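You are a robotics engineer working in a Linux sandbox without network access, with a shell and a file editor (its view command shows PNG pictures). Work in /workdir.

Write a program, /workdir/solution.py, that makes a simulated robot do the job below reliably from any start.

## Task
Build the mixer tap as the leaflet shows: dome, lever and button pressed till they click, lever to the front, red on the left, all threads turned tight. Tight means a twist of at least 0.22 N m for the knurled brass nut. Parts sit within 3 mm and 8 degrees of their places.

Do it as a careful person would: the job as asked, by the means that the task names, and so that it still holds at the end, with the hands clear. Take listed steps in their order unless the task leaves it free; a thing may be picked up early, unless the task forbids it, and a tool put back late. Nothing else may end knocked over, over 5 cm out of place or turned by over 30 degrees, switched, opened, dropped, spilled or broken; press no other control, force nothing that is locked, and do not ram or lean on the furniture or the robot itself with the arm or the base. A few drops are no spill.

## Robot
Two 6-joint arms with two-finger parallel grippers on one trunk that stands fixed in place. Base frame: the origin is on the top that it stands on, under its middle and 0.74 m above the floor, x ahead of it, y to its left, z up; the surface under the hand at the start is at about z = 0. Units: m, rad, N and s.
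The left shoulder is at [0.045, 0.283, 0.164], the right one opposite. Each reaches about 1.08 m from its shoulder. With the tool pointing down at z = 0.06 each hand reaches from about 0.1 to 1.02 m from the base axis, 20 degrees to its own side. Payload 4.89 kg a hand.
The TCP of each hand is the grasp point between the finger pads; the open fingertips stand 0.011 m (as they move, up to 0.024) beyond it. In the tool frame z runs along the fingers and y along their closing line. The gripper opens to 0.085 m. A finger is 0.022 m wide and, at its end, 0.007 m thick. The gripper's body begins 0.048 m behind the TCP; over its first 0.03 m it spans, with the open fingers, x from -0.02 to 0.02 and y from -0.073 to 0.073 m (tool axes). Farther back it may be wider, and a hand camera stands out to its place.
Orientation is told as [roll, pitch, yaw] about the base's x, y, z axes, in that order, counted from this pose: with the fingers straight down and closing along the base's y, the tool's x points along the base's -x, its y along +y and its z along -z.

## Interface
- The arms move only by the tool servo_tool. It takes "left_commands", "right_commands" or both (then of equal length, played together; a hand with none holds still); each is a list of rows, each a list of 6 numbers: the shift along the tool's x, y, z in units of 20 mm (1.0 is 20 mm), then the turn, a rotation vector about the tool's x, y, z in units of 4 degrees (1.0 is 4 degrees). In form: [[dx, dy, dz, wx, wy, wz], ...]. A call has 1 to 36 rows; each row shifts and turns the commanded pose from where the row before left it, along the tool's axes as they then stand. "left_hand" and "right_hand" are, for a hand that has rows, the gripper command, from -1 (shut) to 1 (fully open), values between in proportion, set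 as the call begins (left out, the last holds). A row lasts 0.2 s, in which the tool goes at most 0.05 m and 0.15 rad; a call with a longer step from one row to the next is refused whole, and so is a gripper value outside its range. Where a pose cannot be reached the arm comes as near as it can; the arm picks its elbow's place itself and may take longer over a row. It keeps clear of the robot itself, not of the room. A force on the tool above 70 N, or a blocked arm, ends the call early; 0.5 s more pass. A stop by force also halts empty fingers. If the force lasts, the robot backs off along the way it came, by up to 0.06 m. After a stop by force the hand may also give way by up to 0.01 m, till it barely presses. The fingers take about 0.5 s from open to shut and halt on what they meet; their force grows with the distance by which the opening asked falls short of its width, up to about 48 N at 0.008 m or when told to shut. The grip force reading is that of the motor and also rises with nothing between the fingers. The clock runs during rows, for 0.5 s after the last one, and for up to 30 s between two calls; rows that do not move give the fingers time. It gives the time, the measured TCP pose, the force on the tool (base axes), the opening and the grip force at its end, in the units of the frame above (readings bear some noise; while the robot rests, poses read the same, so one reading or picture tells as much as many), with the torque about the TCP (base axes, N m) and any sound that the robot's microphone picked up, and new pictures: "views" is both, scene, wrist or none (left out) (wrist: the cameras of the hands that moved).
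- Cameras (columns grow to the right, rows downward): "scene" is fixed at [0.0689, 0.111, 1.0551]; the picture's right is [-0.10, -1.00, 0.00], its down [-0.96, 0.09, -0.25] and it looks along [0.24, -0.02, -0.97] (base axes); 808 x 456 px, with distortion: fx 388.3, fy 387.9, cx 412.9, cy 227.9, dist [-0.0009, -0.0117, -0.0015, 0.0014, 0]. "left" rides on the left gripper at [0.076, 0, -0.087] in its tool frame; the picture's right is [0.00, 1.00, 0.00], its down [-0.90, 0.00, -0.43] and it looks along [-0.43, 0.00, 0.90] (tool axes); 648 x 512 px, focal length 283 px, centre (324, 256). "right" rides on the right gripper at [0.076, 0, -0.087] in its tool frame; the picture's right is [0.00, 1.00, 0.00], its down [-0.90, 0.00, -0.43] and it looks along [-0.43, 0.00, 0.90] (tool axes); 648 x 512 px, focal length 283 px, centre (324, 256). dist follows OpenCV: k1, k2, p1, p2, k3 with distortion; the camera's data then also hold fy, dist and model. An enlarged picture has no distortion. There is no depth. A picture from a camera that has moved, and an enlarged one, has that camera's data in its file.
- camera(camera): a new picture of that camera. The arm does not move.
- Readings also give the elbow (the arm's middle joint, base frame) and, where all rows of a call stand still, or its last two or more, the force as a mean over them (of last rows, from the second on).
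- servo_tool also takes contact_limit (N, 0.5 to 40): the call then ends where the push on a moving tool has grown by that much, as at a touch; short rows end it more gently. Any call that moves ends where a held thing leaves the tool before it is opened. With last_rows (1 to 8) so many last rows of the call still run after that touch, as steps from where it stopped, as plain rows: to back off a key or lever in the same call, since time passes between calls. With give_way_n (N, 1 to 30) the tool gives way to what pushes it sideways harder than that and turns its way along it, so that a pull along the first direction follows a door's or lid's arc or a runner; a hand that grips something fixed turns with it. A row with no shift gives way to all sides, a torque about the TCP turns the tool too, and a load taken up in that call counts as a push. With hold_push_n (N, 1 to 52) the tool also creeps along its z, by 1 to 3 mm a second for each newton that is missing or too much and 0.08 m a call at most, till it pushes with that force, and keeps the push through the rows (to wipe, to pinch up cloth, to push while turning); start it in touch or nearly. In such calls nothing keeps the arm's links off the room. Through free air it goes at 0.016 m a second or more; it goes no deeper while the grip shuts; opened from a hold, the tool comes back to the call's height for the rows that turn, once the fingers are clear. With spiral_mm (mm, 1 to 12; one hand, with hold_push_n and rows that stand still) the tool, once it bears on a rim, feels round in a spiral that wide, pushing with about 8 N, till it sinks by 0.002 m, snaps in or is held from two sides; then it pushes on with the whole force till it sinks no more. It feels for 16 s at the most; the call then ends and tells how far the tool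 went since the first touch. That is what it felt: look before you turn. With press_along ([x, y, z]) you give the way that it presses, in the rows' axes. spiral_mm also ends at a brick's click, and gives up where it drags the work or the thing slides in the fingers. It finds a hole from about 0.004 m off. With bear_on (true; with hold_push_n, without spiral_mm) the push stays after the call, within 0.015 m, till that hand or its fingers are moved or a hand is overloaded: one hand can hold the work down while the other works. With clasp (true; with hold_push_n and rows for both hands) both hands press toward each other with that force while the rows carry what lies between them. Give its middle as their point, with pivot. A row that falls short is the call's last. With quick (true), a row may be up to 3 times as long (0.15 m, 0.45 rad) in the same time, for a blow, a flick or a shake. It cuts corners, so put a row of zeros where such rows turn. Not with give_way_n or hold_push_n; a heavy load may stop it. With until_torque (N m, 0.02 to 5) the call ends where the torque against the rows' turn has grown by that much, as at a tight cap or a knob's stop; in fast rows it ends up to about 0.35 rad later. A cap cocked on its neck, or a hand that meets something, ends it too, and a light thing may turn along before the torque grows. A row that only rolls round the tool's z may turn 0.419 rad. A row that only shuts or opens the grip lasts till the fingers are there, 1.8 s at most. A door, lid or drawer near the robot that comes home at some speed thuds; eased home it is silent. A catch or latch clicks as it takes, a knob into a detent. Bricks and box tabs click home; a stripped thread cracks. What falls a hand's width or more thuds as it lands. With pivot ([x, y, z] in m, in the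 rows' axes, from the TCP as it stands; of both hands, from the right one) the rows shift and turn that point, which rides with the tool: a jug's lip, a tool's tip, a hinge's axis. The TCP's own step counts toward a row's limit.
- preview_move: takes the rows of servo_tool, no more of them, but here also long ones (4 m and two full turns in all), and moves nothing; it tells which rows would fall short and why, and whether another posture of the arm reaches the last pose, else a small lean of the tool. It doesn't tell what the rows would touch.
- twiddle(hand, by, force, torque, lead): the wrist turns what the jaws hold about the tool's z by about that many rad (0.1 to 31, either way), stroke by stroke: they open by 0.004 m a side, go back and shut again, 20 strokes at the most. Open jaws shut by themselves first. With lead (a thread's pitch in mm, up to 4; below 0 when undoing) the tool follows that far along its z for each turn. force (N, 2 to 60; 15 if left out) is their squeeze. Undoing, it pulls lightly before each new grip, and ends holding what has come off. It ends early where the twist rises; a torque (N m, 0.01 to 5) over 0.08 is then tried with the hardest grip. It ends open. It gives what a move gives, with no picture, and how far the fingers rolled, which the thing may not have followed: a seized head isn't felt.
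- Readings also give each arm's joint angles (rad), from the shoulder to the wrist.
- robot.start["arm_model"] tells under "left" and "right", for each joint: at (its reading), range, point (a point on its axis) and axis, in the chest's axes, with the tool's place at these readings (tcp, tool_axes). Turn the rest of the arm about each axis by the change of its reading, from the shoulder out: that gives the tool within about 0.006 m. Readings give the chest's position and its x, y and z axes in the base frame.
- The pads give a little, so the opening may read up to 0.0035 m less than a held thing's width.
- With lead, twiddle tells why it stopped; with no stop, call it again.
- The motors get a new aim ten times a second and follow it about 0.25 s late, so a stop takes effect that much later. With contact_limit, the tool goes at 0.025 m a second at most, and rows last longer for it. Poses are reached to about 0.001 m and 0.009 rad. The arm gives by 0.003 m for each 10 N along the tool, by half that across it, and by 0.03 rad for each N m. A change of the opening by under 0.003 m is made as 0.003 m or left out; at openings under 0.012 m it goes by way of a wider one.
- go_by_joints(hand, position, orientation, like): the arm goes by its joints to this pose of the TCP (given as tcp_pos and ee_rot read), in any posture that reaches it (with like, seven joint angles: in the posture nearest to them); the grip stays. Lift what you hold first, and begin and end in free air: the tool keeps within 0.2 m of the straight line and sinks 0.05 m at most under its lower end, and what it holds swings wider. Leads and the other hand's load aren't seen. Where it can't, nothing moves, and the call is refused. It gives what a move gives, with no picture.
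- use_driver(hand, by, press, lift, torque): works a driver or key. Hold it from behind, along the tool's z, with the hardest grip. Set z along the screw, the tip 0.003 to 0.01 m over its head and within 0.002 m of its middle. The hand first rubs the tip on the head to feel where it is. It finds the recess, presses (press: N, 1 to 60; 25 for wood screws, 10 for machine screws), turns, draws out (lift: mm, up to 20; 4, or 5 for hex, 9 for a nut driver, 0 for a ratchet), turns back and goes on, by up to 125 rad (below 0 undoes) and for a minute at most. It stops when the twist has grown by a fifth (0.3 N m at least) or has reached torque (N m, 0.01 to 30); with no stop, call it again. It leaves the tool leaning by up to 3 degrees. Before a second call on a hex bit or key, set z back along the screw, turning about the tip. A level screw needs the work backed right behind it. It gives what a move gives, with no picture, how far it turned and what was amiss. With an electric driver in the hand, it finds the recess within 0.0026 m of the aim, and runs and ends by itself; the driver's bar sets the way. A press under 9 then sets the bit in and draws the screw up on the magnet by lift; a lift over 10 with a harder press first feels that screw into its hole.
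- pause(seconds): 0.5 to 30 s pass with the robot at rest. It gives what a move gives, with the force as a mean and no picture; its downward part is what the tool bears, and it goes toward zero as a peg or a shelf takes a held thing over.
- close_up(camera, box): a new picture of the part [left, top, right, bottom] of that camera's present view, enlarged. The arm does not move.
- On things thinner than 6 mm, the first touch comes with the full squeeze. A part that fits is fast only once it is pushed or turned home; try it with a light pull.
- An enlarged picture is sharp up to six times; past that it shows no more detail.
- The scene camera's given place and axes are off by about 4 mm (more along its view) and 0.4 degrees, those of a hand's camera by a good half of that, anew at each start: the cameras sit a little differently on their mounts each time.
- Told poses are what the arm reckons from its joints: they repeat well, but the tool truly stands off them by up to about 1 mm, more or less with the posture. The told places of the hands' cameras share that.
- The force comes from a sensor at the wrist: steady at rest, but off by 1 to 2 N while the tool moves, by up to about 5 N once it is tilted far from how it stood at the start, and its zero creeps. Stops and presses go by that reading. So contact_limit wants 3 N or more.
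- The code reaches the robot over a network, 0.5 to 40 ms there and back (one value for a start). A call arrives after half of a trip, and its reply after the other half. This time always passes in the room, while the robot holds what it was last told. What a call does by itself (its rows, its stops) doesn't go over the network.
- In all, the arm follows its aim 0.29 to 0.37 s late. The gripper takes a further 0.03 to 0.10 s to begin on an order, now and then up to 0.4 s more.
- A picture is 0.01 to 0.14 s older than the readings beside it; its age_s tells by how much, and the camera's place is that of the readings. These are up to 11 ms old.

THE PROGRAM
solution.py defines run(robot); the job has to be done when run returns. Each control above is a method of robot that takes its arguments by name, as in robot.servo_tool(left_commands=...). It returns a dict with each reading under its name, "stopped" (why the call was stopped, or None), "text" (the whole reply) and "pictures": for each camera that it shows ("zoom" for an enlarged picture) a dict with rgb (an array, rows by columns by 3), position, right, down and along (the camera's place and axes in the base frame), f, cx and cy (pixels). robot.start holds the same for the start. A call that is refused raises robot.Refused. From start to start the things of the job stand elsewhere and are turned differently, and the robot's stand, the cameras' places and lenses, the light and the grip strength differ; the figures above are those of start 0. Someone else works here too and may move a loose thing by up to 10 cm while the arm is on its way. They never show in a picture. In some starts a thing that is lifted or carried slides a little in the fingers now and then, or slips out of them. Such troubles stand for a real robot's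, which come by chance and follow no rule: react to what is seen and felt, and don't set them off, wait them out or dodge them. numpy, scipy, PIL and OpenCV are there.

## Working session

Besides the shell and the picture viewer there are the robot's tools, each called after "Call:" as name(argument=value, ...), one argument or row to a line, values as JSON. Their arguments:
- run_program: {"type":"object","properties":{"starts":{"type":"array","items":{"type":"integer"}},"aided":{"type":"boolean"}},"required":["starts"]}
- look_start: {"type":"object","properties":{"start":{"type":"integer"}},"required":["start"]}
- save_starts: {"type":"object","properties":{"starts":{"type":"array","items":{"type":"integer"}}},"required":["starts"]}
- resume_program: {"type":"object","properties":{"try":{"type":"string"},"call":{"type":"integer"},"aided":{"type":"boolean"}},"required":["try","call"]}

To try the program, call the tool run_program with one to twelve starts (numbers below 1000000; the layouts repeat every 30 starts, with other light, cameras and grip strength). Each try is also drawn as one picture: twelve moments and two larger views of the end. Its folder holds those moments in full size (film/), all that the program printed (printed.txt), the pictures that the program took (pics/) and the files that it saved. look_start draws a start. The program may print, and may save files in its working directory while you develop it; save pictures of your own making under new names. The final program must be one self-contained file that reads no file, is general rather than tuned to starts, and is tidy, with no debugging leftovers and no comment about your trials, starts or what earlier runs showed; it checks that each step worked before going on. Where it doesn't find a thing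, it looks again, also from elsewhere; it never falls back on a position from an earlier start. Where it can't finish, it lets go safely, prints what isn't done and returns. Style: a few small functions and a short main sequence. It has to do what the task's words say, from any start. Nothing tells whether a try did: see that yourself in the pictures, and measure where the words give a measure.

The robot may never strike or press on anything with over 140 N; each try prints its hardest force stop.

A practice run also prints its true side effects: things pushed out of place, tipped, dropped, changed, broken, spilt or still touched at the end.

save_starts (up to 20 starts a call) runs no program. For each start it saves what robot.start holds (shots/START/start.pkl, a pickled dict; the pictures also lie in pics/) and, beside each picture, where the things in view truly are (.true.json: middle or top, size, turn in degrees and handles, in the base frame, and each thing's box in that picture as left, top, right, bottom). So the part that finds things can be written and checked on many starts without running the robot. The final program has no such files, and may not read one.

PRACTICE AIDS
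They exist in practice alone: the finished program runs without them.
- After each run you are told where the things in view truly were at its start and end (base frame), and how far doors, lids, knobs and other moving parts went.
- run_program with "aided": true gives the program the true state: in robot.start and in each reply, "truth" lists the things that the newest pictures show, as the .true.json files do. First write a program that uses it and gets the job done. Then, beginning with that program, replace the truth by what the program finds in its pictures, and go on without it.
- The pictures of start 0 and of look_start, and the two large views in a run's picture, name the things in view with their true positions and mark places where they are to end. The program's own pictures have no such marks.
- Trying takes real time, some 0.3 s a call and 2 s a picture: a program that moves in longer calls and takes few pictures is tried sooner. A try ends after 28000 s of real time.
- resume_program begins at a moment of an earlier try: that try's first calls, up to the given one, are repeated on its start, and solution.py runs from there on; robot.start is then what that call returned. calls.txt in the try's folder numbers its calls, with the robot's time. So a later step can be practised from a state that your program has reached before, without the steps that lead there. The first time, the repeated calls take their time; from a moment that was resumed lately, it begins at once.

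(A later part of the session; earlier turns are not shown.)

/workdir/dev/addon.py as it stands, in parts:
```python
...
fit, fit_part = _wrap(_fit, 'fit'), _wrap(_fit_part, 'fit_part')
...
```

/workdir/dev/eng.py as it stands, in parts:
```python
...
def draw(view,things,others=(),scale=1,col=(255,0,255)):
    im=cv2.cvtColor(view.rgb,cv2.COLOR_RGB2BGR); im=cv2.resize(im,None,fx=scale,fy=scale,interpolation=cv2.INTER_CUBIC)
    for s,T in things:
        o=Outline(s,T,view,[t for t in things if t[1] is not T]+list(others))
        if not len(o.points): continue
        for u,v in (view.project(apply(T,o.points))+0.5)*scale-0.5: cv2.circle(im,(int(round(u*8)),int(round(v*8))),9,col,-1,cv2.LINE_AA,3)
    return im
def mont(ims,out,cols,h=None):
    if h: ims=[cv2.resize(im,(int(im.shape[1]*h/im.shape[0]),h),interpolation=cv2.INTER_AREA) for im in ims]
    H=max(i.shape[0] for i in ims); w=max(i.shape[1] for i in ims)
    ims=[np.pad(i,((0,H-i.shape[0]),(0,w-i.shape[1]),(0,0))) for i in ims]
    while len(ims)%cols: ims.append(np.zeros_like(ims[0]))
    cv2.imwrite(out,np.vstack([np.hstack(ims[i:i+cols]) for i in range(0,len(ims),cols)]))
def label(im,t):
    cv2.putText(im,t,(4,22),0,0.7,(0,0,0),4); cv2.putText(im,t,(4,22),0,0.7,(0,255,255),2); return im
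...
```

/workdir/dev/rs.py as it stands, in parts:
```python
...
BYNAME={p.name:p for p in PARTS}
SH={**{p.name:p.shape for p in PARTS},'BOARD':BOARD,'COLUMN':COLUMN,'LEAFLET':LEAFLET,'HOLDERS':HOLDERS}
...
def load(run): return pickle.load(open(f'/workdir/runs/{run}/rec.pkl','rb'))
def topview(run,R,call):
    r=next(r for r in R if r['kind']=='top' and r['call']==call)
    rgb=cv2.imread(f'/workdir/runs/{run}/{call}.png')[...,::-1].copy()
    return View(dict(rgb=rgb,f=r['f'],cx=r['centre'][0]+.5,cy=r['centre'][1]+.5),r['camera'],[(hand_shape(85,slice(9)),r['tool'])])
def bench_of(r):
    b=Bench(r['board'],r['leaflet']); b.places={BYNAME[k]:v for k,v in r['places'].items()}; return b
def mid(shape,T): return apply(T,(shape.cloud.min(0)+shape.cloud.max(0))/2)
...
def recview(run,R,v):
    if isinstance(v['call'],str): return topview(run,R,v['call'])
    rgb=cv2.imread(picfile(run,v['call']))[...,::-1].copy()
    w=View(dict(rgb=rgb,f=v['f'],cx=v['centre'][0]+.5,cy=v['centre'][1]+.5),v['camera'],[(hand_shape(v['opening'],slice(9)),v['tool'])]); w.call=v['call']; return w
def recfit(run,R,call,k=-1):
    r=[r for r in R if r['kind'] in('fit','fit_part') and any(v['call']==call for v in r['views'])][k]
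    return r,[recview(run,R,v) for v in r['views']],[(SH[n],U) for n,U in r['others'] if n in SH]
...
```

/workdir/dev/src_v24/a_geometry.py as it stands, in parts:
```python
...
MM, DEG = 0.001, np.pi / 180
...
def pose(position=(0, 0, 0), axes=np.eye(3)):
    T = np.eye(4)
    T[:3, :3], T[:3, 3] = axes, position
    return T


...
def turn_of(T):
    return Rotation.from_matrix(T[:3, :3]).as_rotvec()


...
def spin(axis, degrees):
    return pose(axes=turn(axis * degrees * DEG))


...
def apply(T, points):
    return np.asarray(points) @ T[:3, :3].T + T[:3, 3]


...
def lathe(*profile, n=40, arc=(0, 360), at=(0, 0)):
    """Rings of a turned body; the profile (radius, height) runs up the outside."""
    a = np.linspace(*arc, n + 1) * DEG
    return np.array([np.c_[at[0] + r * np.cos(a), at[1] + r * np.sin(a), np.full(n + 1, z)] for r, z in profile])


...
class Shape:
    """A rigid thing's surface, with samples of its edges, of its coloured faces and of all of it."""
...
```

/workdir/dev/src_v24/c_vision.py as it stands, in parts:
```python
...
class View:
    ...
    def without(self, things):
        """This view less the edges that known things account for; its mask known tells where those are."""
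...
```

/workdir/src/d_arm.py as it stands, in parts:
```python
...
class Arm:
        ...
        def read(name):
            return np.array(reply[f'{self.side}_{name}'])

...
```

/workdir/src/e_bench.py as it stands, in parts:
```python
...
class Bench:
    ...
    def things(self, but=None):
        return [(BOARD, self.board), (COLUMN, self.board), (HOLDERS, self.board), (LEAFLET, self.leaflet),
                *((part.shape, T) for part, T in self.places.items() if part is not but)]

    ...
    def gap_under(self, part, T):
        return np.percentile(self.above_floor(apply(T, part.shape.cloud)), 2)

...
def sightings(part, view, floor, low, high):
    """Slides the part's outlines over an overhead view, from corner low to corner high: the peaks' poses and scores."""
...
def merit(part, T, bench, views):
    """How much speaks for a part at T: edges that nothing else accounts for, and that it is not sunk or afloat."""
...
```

View /tmp/m.png

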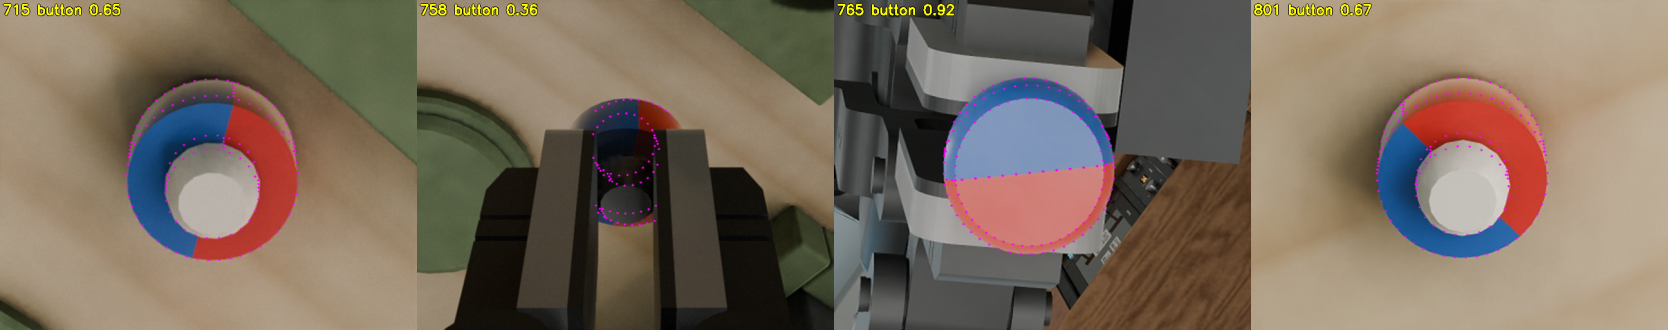

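```bash
cd /workdir; for s in 55 33; do awk '/DROP base/{f=1} f' runs/026_start$s/log.txt | grep "fit base\|identify\|held" | grep -v "'top"| cut -c1-180 | head -9; done; awk '/c838\]/{f=1} f' runs/026_start38/log.txt | grep "fit button\|TROUBLE in take" | grep -v "'top"| cut -c1-180 | tail -6; grep -h "FIND ok" runs/02[46]_*/log.txt | sed 's/.*FIND ok \(.*\) mid.*true tilt \(.*\)/\1:\2/' | sort | uniq | awk -F: '{a[$1]=a[$1]" "$2} END{for(k in a) print k,a[k]}'; grep -A12 "put_on" runs/026_start55/log.txt | grep -A14 "fit button.*INHAND" | grep -v "'top" | cut -c1-230 | head -24
cat > /tmp/t.py <<'E'
exec(open('/workdir/dev/rs.py').read())
run='026_start33'; R=load(run)
r=[r for r in R if r['kind']=='identify' and r['name']=='lever'][-1]
vs=[recview(run,R,v) for v in r['views']]
ims=[label(draw(v,[(SH['lever'],r['T'])],bench_of(r).things()),str(v.call)) for v in vs]
s=[r for r in R if r['kind']=='search' and r['name']=='lever'][0]
ims+=[np.ascontiguousarray(topview(run,R,c).rgb[550:850,400:700]) for c in s['views']]
mont(ims,'/tmp/m.png',4,380)
E
python /tmp/t.py
```

```text
[153s c96]   identify base ring q=0.83 mid [274.6 160.   23. ] yaw 0 tilt 174 TRUE [275. 160.  23.] yaw -37 tilt 174 [93, 96] 7s
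[167s c99]   fit base ring q=0.90  d=[-0.3  -0.05  0.82] dr=[ 0.32 -0.38 -0.  ] mid [274.32 159.94  23.85] yaw 0.1 tilt 173.5 TRUE [275. 160.  23.] yaw -37 tilt 174 pics [99]
[173s c103]   -> held [-0.61  0.14 14.08] r[178.39  23.64  -0.05] w 57.3 lean 6
[174s c105]   fit base ring q=0.82 INHAND d=[-0.39 -0.04  0.48] dr=[-0.05  0.11  0.  ] at [-0.99  0.11 14.56] pics [105]
[174s c105]   fit base ring q=0.82 INHAND d=[-0.39 -0.04  0.48] dr=[-0.05  0.12  0.  ] at [-0.99  0.11 14.56] pics [105]
[193s c110]   fit base ring q=0.85  d=[-0.22 -1.4   0.34] dr=[-0.16 -0.37 -0.  ] mid [385.34  63.04 260.78] yaw -0.4 tilt 90.0 TRUE [385.  64. 261.] yaw 270 tilt 90 pics [110]
[201s c113]   fit base ring q=0.84 INHAND d=[ 0.03  0.   -0.01] dr=[ 0.01 -0.02  0.  ] at [-0.96  0.11 14.55] pics [113]
[201s c113]   fit base ring q=0.84 INHAND d=[ 0.03  0.   -0.01] dr=[ 0.01 -0.02  0.  ] at [-0.96  0.11 14.55] pics [113]
[214s c118]   fit base ring q=0.85  d=[-0.11 -1.31  0.41] dr=[-0.33 -0.36 -0.  ] mid [385.44  63.14 260.6 ] yaw -0.4 tilt 90.0 TRUE [385.  64. 260.] yaw 270 tilt 90 pics [118]
[140s c96]   identify base ring q=0.80 mid [275.1 153.5  25.7] yaw 0 tilt 168 TRUE [275. 154.  26.] yaw 259 tilt 168 [93, 96] 7s
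[155s c99]   fit base ring q=0.85  d=[-0.47  0.01  0.88] dr=[ 0.21 -0.34  0.  ] mid [274.61 153.54  26.63] yaw 0.1 tilt 167.7 TRUE [275. 154.  26.] yaw 259 tilt 168 pics [99]
[160s c103]   -> held [-1.12  0.48  9.35] r[-175.95  -23.25   18.6 ] w 58.1 lean 4
[162s c105]   fit base ring q=0.79 INHAND d=[-0.25 -0.38  0.15] dr=[-0.74 -0.55 -0.  ] at [-1.37  0.09  9.5 ] pics [105]
[162s c105]   fit base ring q=0.79 INHAND d=[-0.25 -0.38  0.15] dr=[-0.74 -0.55 -0.  ] at [-1.37  0.09  9.5 ] pics [105]
[197s c124]   fit base ring q=0.84  d=[ 0.   -1.22 -1.11] dr=[-0.21  0.03 -0.  ] mid [384.23  12.96 257.33] yaw 25.5 tilt 97.2 TRUE [384.  14. 258.] yaw -73 tilt 97 pics [124]
[204s c127]   fit base ring q=0.71 INHAND d=[-0.03  0.02  0.13] dr=[-0.09  0.13 -0.  ] at [-1.4   0.11  9.63] pics [127]
[204s c127]   fit base ring q=0.71 INHAND d=[-0.03  0.02  0.13] dr=[-0.09  0.13 -0.  ] at [-1.4   0.11  9.63] pics [127]
[235s c146]   fit base ring q=0.83  d=[-0.2  -0.95 -1.  ] dr=[-0.09 -0.22 -0.  ] mid [384.92  13.81 257.89] yaw 25.0 tilt 97.0 TRUE [385.  15. 259.] yaw -73 tilt 97 pics [146]
[2340s c1009]   fit button q=0.68  d=[-1.39 -0.88  1.04] dr=[ 2.13 -5.82 -9.06] mid [270.69 120.76  23.32] yaw -137.0 tilt 174.0 TRUE [271. 121.  22.] yaw 43 tilt 180 pics [1009]
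[2347s c1015]   fit button q=0.45 INHAND d=[ 2.17 -0.42 -0.96] dr=[ 0.41 -2.24  0.91] at [ 1.97 -0.1  11.14] pics [1015]
[2347s c1015]   fit button q=0.50 INHAND d=[-1.62 -0.38  4.19] dr=[ 0.6  -4.1   0.17] at [-1.81 -0.07 16.29] pics [1015]
[2347s c1015]   fit button q=0.52 INHAND d=[-2.07 -0.93  6.04] dr=[-2.15 -9.46  6.19] at [-2.27 -0.62 18.14] pics [1015]
[2372s c1021]   fit button q=0.91  d=[0.19 3.41 1.58] dr=[ 0.15 15.3  -5.57] mid [285.19 -33.88 258.58] yaw 25.2 tilt 112.2 TRUE [286. -33. 259.] yaw 254 tilt 112 pics [1021]
[2372s c1021]   TROUBLE in take it lies differently than it seemed
nut  0 11 152 180 9
base ring  0 16 168 174
upper glide ring  14 180 21 22 40 48
lower glide ring  0 166 180 21 22
cartridge  0 109 115 90
spout  0 109 114 117 16 19 23 97
lever  0 12 22 28
dome  0 44 9
button  0 180 45
[1138s c610]   fit button q=1.04 INHAND d=[0.01 0.   0.09] dr=[ 1.41 -0.07  3.09] at [-4.98 -0.01 27.87] pics [610]
[1138s c610]   fit button q=1.04 INHAND d=[-0.02 -0.06  0.01] dr=[ 1.78 -0.26  3.27] at [-5.01 -0.08 27.79] pics [610]
[1138s c612]   fit lever q=0.64  d=[-0.3  -0.17  2.78] dr=[ 0.22 -0.21  0.85] mid [349.41  69.25 164.28] yaw -0.2 tilt 0.3 TRUE [348.  70. 163.] yaw 0 tilt 0 pics [611, 612]
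[1145s c616]     servo_tool {'contact_limit': 7} [383.1  81.3 196.2] F [-3.4, 2.7, 2.1] w 17.7 ["stopped in row 5 (right hand): the force on the tool changed by as much as was asked; the commanded pose now lies on the row's line, 
[1163s c617]     servo_tool {'hold_push_n': 10, 'spiral_mm': 3} [385.6  81.2 195.9] F [-4.2, 4.6, 8.7] w 17.7 ['the right tool went since the first touch: [0.0027, -0.0001, 0.0]']
[1165s c619]   TROUBLE in put_on it does not go on
[1165s c619] put_on right
[1166s c622]   fit button q=1.04 INHAND d=[-0.02  0.06 -0.03] dr=[0.06 0.26 0.29] at [-5.    0.04 27.84] pics [622]
[1166s c622]   fit button q=1.03 INHAND d=[-0.02  0.08 -0.04] dr=[0.08 0.34 0.27] at [-5.    0.06 27.83] pics [622]
[1166s c624]   fit lever q=0.67  d=[-0.21 -0.07  2.78] dr=[ 0.19 -0.23  0.87] mid [349.49  69.34 164.27] yaw -0.1 tilt 0.3 TRUE [348.  70. 163.] yaw 0 tilt 0 pics [623, 624]
[1173s c628]     servo_tool {'contact_limit': 7} [382.3  82.2 195.8] F [-3.0, 3.1, 2.5] w 17.7 ["stopped in row 5 (right hand): the force on the tool changed by as much as was asked; the commanded pose now lies on the row's line, 
[1190s c629]     servo_tool {'hold_push_n': 10, 'spiral_mm': 3} [385.4  81.8 195.9] F [-3.1, 4.7, 8.4] w 17.7 ['the right tool went since the first touch: [0.0029, -0.0001, 0.0]']
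[1192s c631]   TROUBLE in put_on it does not go on
[1192s c631] put_back right
[1198s c634]     servo_tool {'contact_limit': 5} [ 254.6 -163.2   53.1] F [-2.9, 3.2, 1.8] w 17.7 ["stopped in row 11 (right hand): the force on the tool changed by as much as was asked; the commanded pose now lies on the row's li
[1201s c636] pick_up button
[1213s c639]   fit button q=1.03  d=[-1.75  0.1  -5.61] dr=[ 0.05 -0.7  -5.61] mid [ 255.24 -175.73   29.3 ] yaw -5.4 tilt 0.6 TRUE [ 255. -175.   29.] yaw -5 tilt 0 pics [639]
[1213s c640]   fit button q=1.02  d=[ 0.01  0.06 -0.05] dr=[ 0.02 -0.06 -0.02] mid [ 255.25 -175.67   29.25] yaw -5.4 tilt 0.6 TRUE [ 255. -175.   29.] yaw -5 tilt 0 pics [640]
[1213s c640] take right button  
[1219s c643]     servo_tool {'contact_limit': 8} [ 254.4 -175.5   52.2] F [-0.1, -0.3, 1.0] w 30.3 []
[1220s c644]   -> held [-0.48 -0.61 30.05] r[ 0.21 -0.13 30.09] w 17.7 lean 1
[1222s c645] put_on right
[1225s c648]   fit button q=0.89 INHAND d=[-0.19  0.68  0.81] dr=[-0.17  0.38 -0.24] at [-0.67  0.07 30.87] pics [648]
[1225s c648]   fit button q=0.89 INHAND d=[-0.22  0.66  0.86] dr=[-0.23  0.37 -0.25] at [-0.7   0.06 30.92] pics [648]
```

View /tmp/m.png

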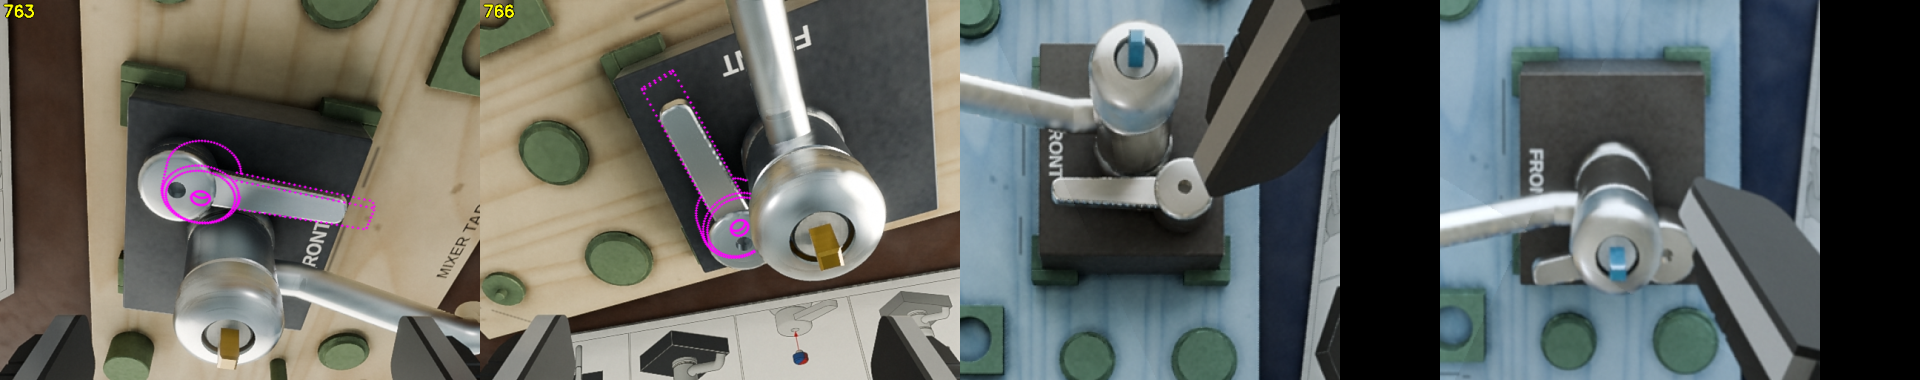

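```bash
cd /workdir; for d in runs/02[56]_*; do echo -n "$(basename $d) "; grep -e "->.*mount" $d/log.txt | sed 's/.*-> \(.*\) mount.*/\1/' | tr '\n' ' '; echo; done; grep "search lever" runs/026_start33/log.txt | cut -c1-200; cat > /tmp/t.py <<'E'
exec(open('/workdir/dev/rs.py').read())
run='026_start33'; R=load(run); part=BYNAME['lever']
s=[r for r in R if r['kind']=='search' and r['name']=='lever'][0]
b=bench_of(s); tops=[topview(run,R,c).without(b.things(part)) for c in s['views']]
U=pose((.386,-.025,.070))@spin(Z,5)@pose(-mid(part.shape,np.eye(4))); print(apply(U,part.shape.middle),U[:3,3])
T,q=fit(part.shape,U,tops,(3,3,3,3,3),b.things(part)); print(T[:3,3],q,merit(part,T,b,tops), b.gap_under(part,T))
tap=b.board[:2,3]
for top in tops:
  L=sorted(sightings(part,top,0.053,tap-.08,tap+.08),key=lambda x:-x[1])
  for T,sc in L[:4]: print(apply(T,part.shape.middle)*1e3,turn_of(T)/DEG,round(sc,2))
  L=sorted(sightings(part,top,0.008,(-.05,tap[1]-.6),(.7,tap[1]+.6)),key=lambda x:-x[1]); print([round(float(x[1]),2) for x in L[:400:40]])
E
python /tmp/t.py
```

```text
025_start12 [335.09 -30.17   0.59] [335.09 -30.09   0.  ] 
025_start13 [334.55  19.89  -0.25] [334.9   19.47  -0.22] 
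025_start15 [385.15  19.93  -0.2 ] [385.64  19.84   0.21] 
025_start16 [335.07  19.59   0.09] [335.22  20.23   0.35] 
025_start18 [335.65  70.33   0.23] [335.08  69.94   0.4 ] 
025_start24 [335.26 -29.61   0.06] [335.23 -30.06  -0.14] 
025_start26 [335.32  20.59   0.1 ] [334.78  19.82   0.08] 
025_start28 [335.   -30.04   0.29] [335.14 -30.31  -0.51] 
026_start33 [385.1   19.83   0.08] [384.66  19.42  -0.54] 
026_start38 [285.21 -30.21  -0.24] [284.83 -30.78   0.06] 
026_start41 [384.82 -79.47  -0.15] [384.93 -79.8    0.32] 
026_start47 [384.52  69.87   0.11] [384.62  69.9   -0.4 ] 
026_start50 [384.96  19.88   0.26] [384.89  19.6   -0.01] 
026_start55 [384.39  69.3   -0.1 ] [385.39  69.19   0.36] 
[1234s c649]   search lever mid [487.3 116.5  27.2] yaw -107 tilt 79 0.37/179 0.25/224 0.21/427 0.21/77 0.21/77 0.18/133 0.17/214 TRUE [386. -25.  70.] yaw 5 tilt 0 14s
[ 0.42 -0.02  0.07] [ 0.42 -0.02  0.05]
[ 0.42 -0.02  0.05] 0.6939419585202421 0.686061624317293 -0.0013432005824103835
[454.6   17.57  74.85] [-52.38  90.73 -90.73] 0.57
[448.6    8.57  74.85] [-56.21  86.56 -86.56] 0.56
[460.6   29.57  74.85] [80.93 46.72 46.72] 0.55
[457.6   35.57  74.85] [ 52.38 -90.73 -90.73] 0.53
[0.66, 0.5, 0.47, 0.45, 0.43, 0.42, 0.41, 0.4, 0.4, 0.39]
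[457.6   -9.43  74.85] [52.38 90.73 90.73] 0.67
[463.6  -30.43  74.85] [-52.38 -90.73  90.73] 0.59
[463.6  -18.43  74.85] [-80.93  46.72 -46.72] 0.56
[463.6  -21.43  74.85] [56.21 86.56 86.56] 0.54
[0.71, 0.47, 0.44, 0.42, 0.41, 0.4, 0.39, 0.38, 0.37, 0.36]
```

```bash
cd /workdir; for d in runs/02[56]_*; do grep -A1 "fit button.*INHAND" $d/log.txt | grep "fit lever" | head -1 | sed 's/.*q=/q=/; s/dr=.*mid/mid/' | cut -c1-150;  grep -A6 "fit button.*INHAND" $d/log.txt | grep "since the first touch" | head -1 | sed 's/.*since the first touch/      spiral/' | cut -c1-60; done; echo; grep -h "since the first touch" -B6 runs/025_*/log.txt | grep "INHAND\|first touch" | sed 's/.*fit \(.*\) q=.*/\1/; s/.*first touch: \(.*\)\].,.*/\1/' | uniq | tr '\n' ' '; cat > /tmp/t.py <<'E'
exec(open('/workdir/dev/rs.py').read())
R=load('026_start55'); r,vs,o=recfit('026_start55',R,611); ims=[draw(v,[(SH['lever'],r['T'])],o) for v in vs]
R=load('025_start24'); c=[r for r in R if r.get('name')=='lever' and r['kind']=='fit' and r['spread'][0]==4][-1]['views'][0]['call']; r,vs,o=recfit('025_start24',R,c); ims+=[draw(v,[(SH['lever'],r['T'])],o) for v in vs]
mont(ims,'/tmp/m.png',4,400)
E
python /tmp/t.py
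```

```text
q=0.59  d=[-0.29 -0.01  1.25] mid [299.19 -30.79 163.05] yaw 1.5 tilt 0.0 TRUE [299. -31. 163.] yaw 2 tilt 0 pics [294, 295]
q=0.59  d=[-0.42 -0.83  1.99] mid [298.85  18.96 163.28] yaw -0.0 tilt 0.1 TRUE [299.  19. 163.] yaw 0 tilt 0 pics [312, 313]
q=0.65  d=[-0.18  0.06  1.61] mid [350.12  19.87 163.12] yaw 0.4 tilt 0.2 TRUE [349.  20. 163.] yaw 1 tilt 0 pics [360, 361]
q=0.63  d=[ 0.02 -1.14  1.81] mid [299.65  18.9  163.56] yaw 0.5 tilt 0.1 TRUE [299.  19. 163.] yaw 0 tilt 0 pics [313, 314]
q=0.60  d=[ 0.11 -0.36  1.93] mid [299.36  69.31 163.76] yaw 0.2 tilt 0.2 TRUE [299.  70. 163.] yaw 0 tilt 0 pics [306, 307]
q=0.60  d=[ 0.22 -0.41  1.43] mid [299.54 -29.48 162.83] yaw -0.9 tilt 0.5 TRUE [299. -30. 163.] yaw -1 tilt 0 pics [307, 308]
      spiral: [0.0002, -0.0012, -0.0023]', 'stopped in row 6
q=0.58  d=[-1.15 -0.78  1.55] mid [298.27  18.43 163.27] yaw 1.5 tilt 0.2 TRUE [298.  19. 163.] yaw 2 tilt 0 pics [315, 316]
q=0.60  d=[-0.26  0.2   1.03] mid [299.39 -31.34 162.19] yaw 1.7 tilt 0.4 TRUE [299. -31. 163.] yaw 1 tilt 0 pics [314, 315]
q=0.59  d=[-0.27 -0.27  1.04] mid [348.75  19.51 162.3 ] yaw -0.4 tilt 0.0 TRUE [349.  20. 163.] yaw 0 tilt 0 pics [857, 858]
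q=0.65  d=[-1.03  0.13  1.98] mid [347.98  70.45 163.35] yaw -0.2 tilt 0.1 TRUE [349.  70. 163.] yaw 0 tilt 0 pics [760, 761]
q=0.64  d=[-0.3  -0.17  2.78] mid [349.41  69.25 164.28] yaw -0.2 tilt 0.3 TRUE [348.  70. 163.] yaw 0 tilt 0 pics [611, 612]
      spiral: [0.0027, -0.0001, 0.0]']

lower glide ring [-0.0002, 0.0003, -0.0559 lever [-0.0003, -0.0004, -0.0083 lower glide ring [-0.0006, 0.0008, 0.0 button [0.0002, -0.0012, -0.0023 upper glide ring [0.0006, 0.0005, -0.0008 
```

View /tmp/m.png

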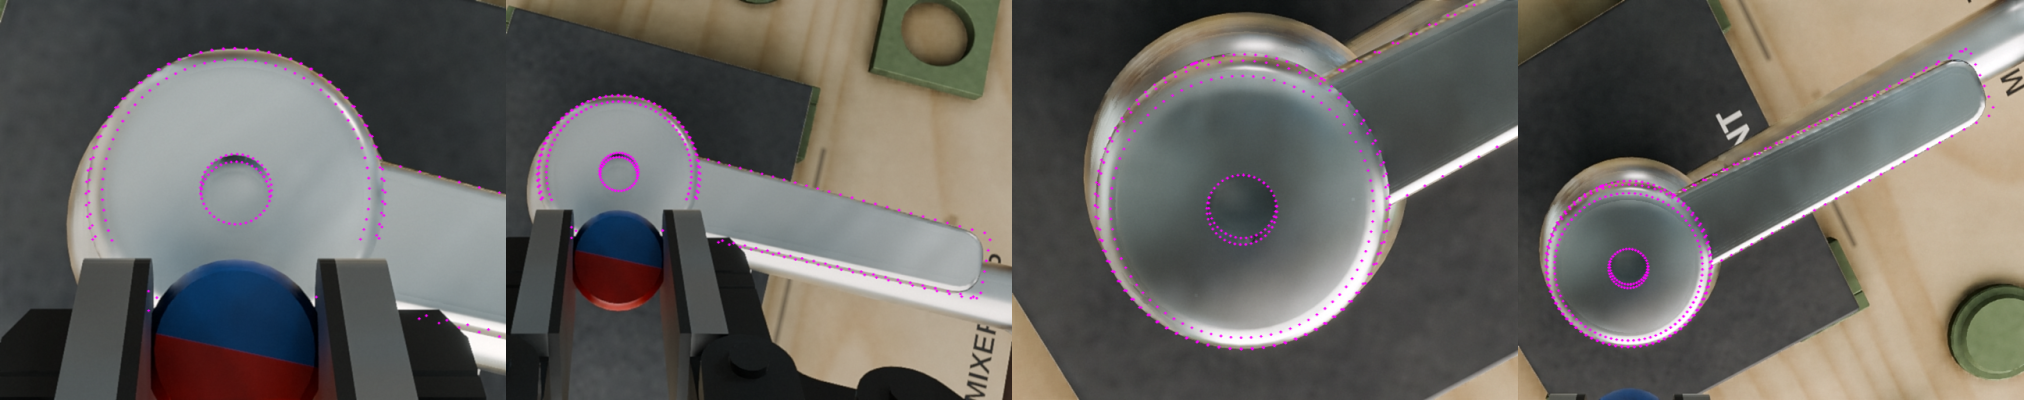

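```bash
cd /workdir; cat > /tmp/t.py <<'E'
exec(open('/workdir/dev/rs.py').read())
run='026_start38'; R=load(run)
rs=[r for r in R if r['kind']=='identify' and r['name']=='button' and r['q']>.55][:3]
data=[(r['T'],[recview(run,R,v) for v in r['views']]) for r in rs]
def shape(r0,h0,r1,z1):
    H=(r1,z1),(9.04,z1),(9.04,12.4),(7.83,14),(0,14)
    return Shape(lathe((0,0),(r0,0),(r1,h0),(r1,z1),n=24),step=1.5,red=[lathe(*H,n=12,arc=(0,180))],blue=[lathe(*H,n=12,arc=(180,360))])
def cost(p,show=False):
    S=shape(*p); out=[];ims=[]
    for T,vs in data:
        G=pose((*T[:2,3],T[2,3]))@spin(Z,np.degrees(np.arctan2(T[1,0],T[0,0])))@spin(X,180)
        T,q=fit(S,G,vs,(1.5,1.5,1,0,4)); out.append(q)
        if show: print(T[:3,3]*1e3,q); ims+=[draw(v,[(S,T)],[])[100:400,170:480] for v in vs]
    if show: mont(ims[:4],'/tmp/m.png',4,400)
    return np.mean(out)
p=[3.2,2.5,4.7,6.]
for it in range(2):
  for i,vals in ((3,[5.3,5.7,6,6.4,6.8,7.2]),(1,[1.5,2,2.5,3,3.5,4]),(0,[2.9,3.1,3.3,3.5]),(2,[4.5,4.7,4.9])):
    c=[cost(p[:i]+[v]+p[i+1:]) for v in vals]; p[i]=vals[int(np.argmax(c))]; print(i,np.round(c,3),p)
cost(p,True)
E
python /tmp/t.py
```

```text
3 [0.74 0.71 0.72 0.78 0.74 0.64] [3.2, 2.5, 4.7, 6.4]
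1 [0.66 0.7  0.78 0.74 0.72 0.71] [3.2, 2.5, 4.7, 6.4]
0 [0.71 0.72 0.78 0.76] [3.3, 2.5, 4.7, 6.4]
2 [0.74 0.78 0.73] [3.3, 2.5, 4.7, 6.4]
3 [0.76 0.74 0.73 0.78 0.73 0.67] [3.3, 2.5, 4.7, 6.4]
1 [0.66 0.71 0.78 0.75 0.72 0.72] [3.3, 2.5, 4.7, 6.4]
0 [0.71 0.72 0.78 0.76] [3.3, 2.5, 4.7, 6.4]
2 [0.74 0.78 0.73] [3.3, 2.5, 4.7, 6.4]
[ 197.77 -179.6    30.35] 0.7414423438483089
[ 194.38 -173.55   31.05] 0.7771425038845996
[265.79 119.    30.48] 0.8138894477403394
```

View /tmp/m.png

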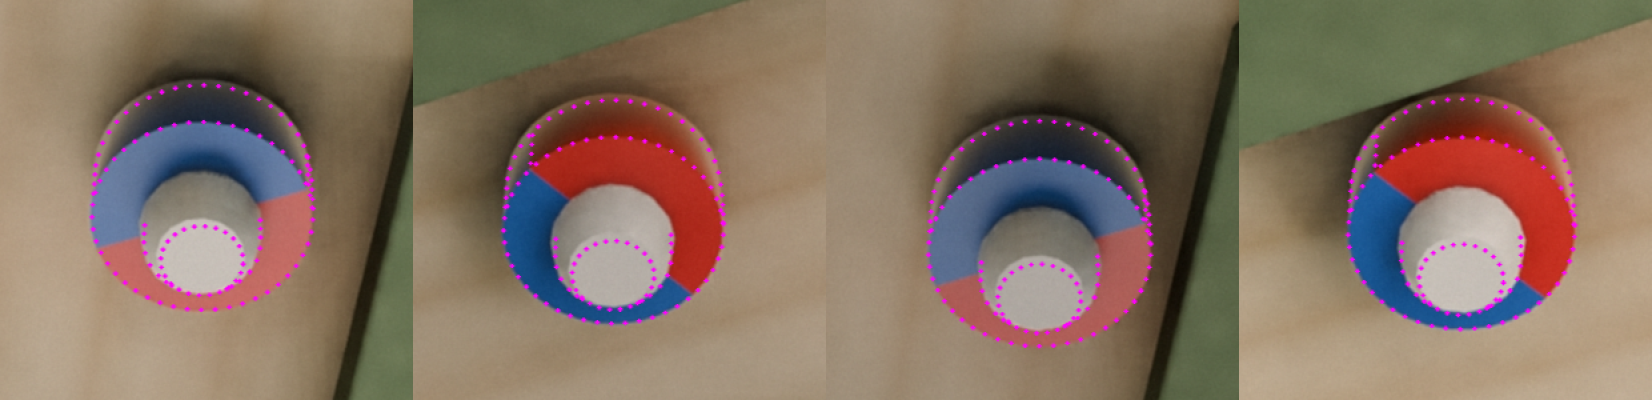

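```bash
cd /workdir; python - <<'E'
s=open('/tmp/t.py').read()
s=s.replace("(r1,h0),(r1,z1),n=24)","(r1,h0),(r1,z1),(r1+.1,z1),n=24)").replace("T[2,3]))@spin","0.029))@spin").replace("(1.5,1.5,1,0,4)","(1.5,1.5,.3,0,4)").replace("p=[3.2,2.5,4.7,6.]","p=[3.6,2,4.8,5.3]").replace("(3,[5.3,5.7,6,6.4,6.8,7.2])","(3,[4.7,5,5.3,5.6,6])").replace("[1.5,2,2.5,3,3.5,4]","[1,1.5,2,2.5,3]").replace("[2.9,3.1,3.3,3.5]","[3.2,3.4,3.6,3.8]").replace("[4.5,4.7,4.9]","[4.6,4.8,5]")
open('/tmp/t.py','w').write(s)
E
python /tmp/t.py
```

```text
3 [0.68 0.76 0.8  0.77 0.68] [3.6, 2, 4.8, 5.3]
1 [0.75 0.73 0.8  0.8  0.76] [3.6, 2.5, 4.8, 5.3]
0 [0.67 0.79 0.8  0.77] [3.6, 2.5, 4.8, 5.3]
2 [0.72 0.8  0.8 ] [3.6, 2.5, 4.8, 5.3]
3 [0.68 0.75 0.8  0.74 0.67] [3.6, 2.5, 4.8, 5.3]
1 [0.75 0.73 0.8  0.8  0.76] [3.6, 2.5, 4.8, 5.3]
0 [0.67 0.79 0.8  0.77] [3.6, 2.5, 4.8, 5.3]
2 [0.72 0.8  0.8 ] [3.6, 2.5, 4.8, 5.3]
[ 197.79 -179.6    29.33] 0.7650401833445867
[ 194.4  -173.55   30.03] 0.7958482694058227
[265.8  118.98  29.5 ] 0.8426745734147781
```

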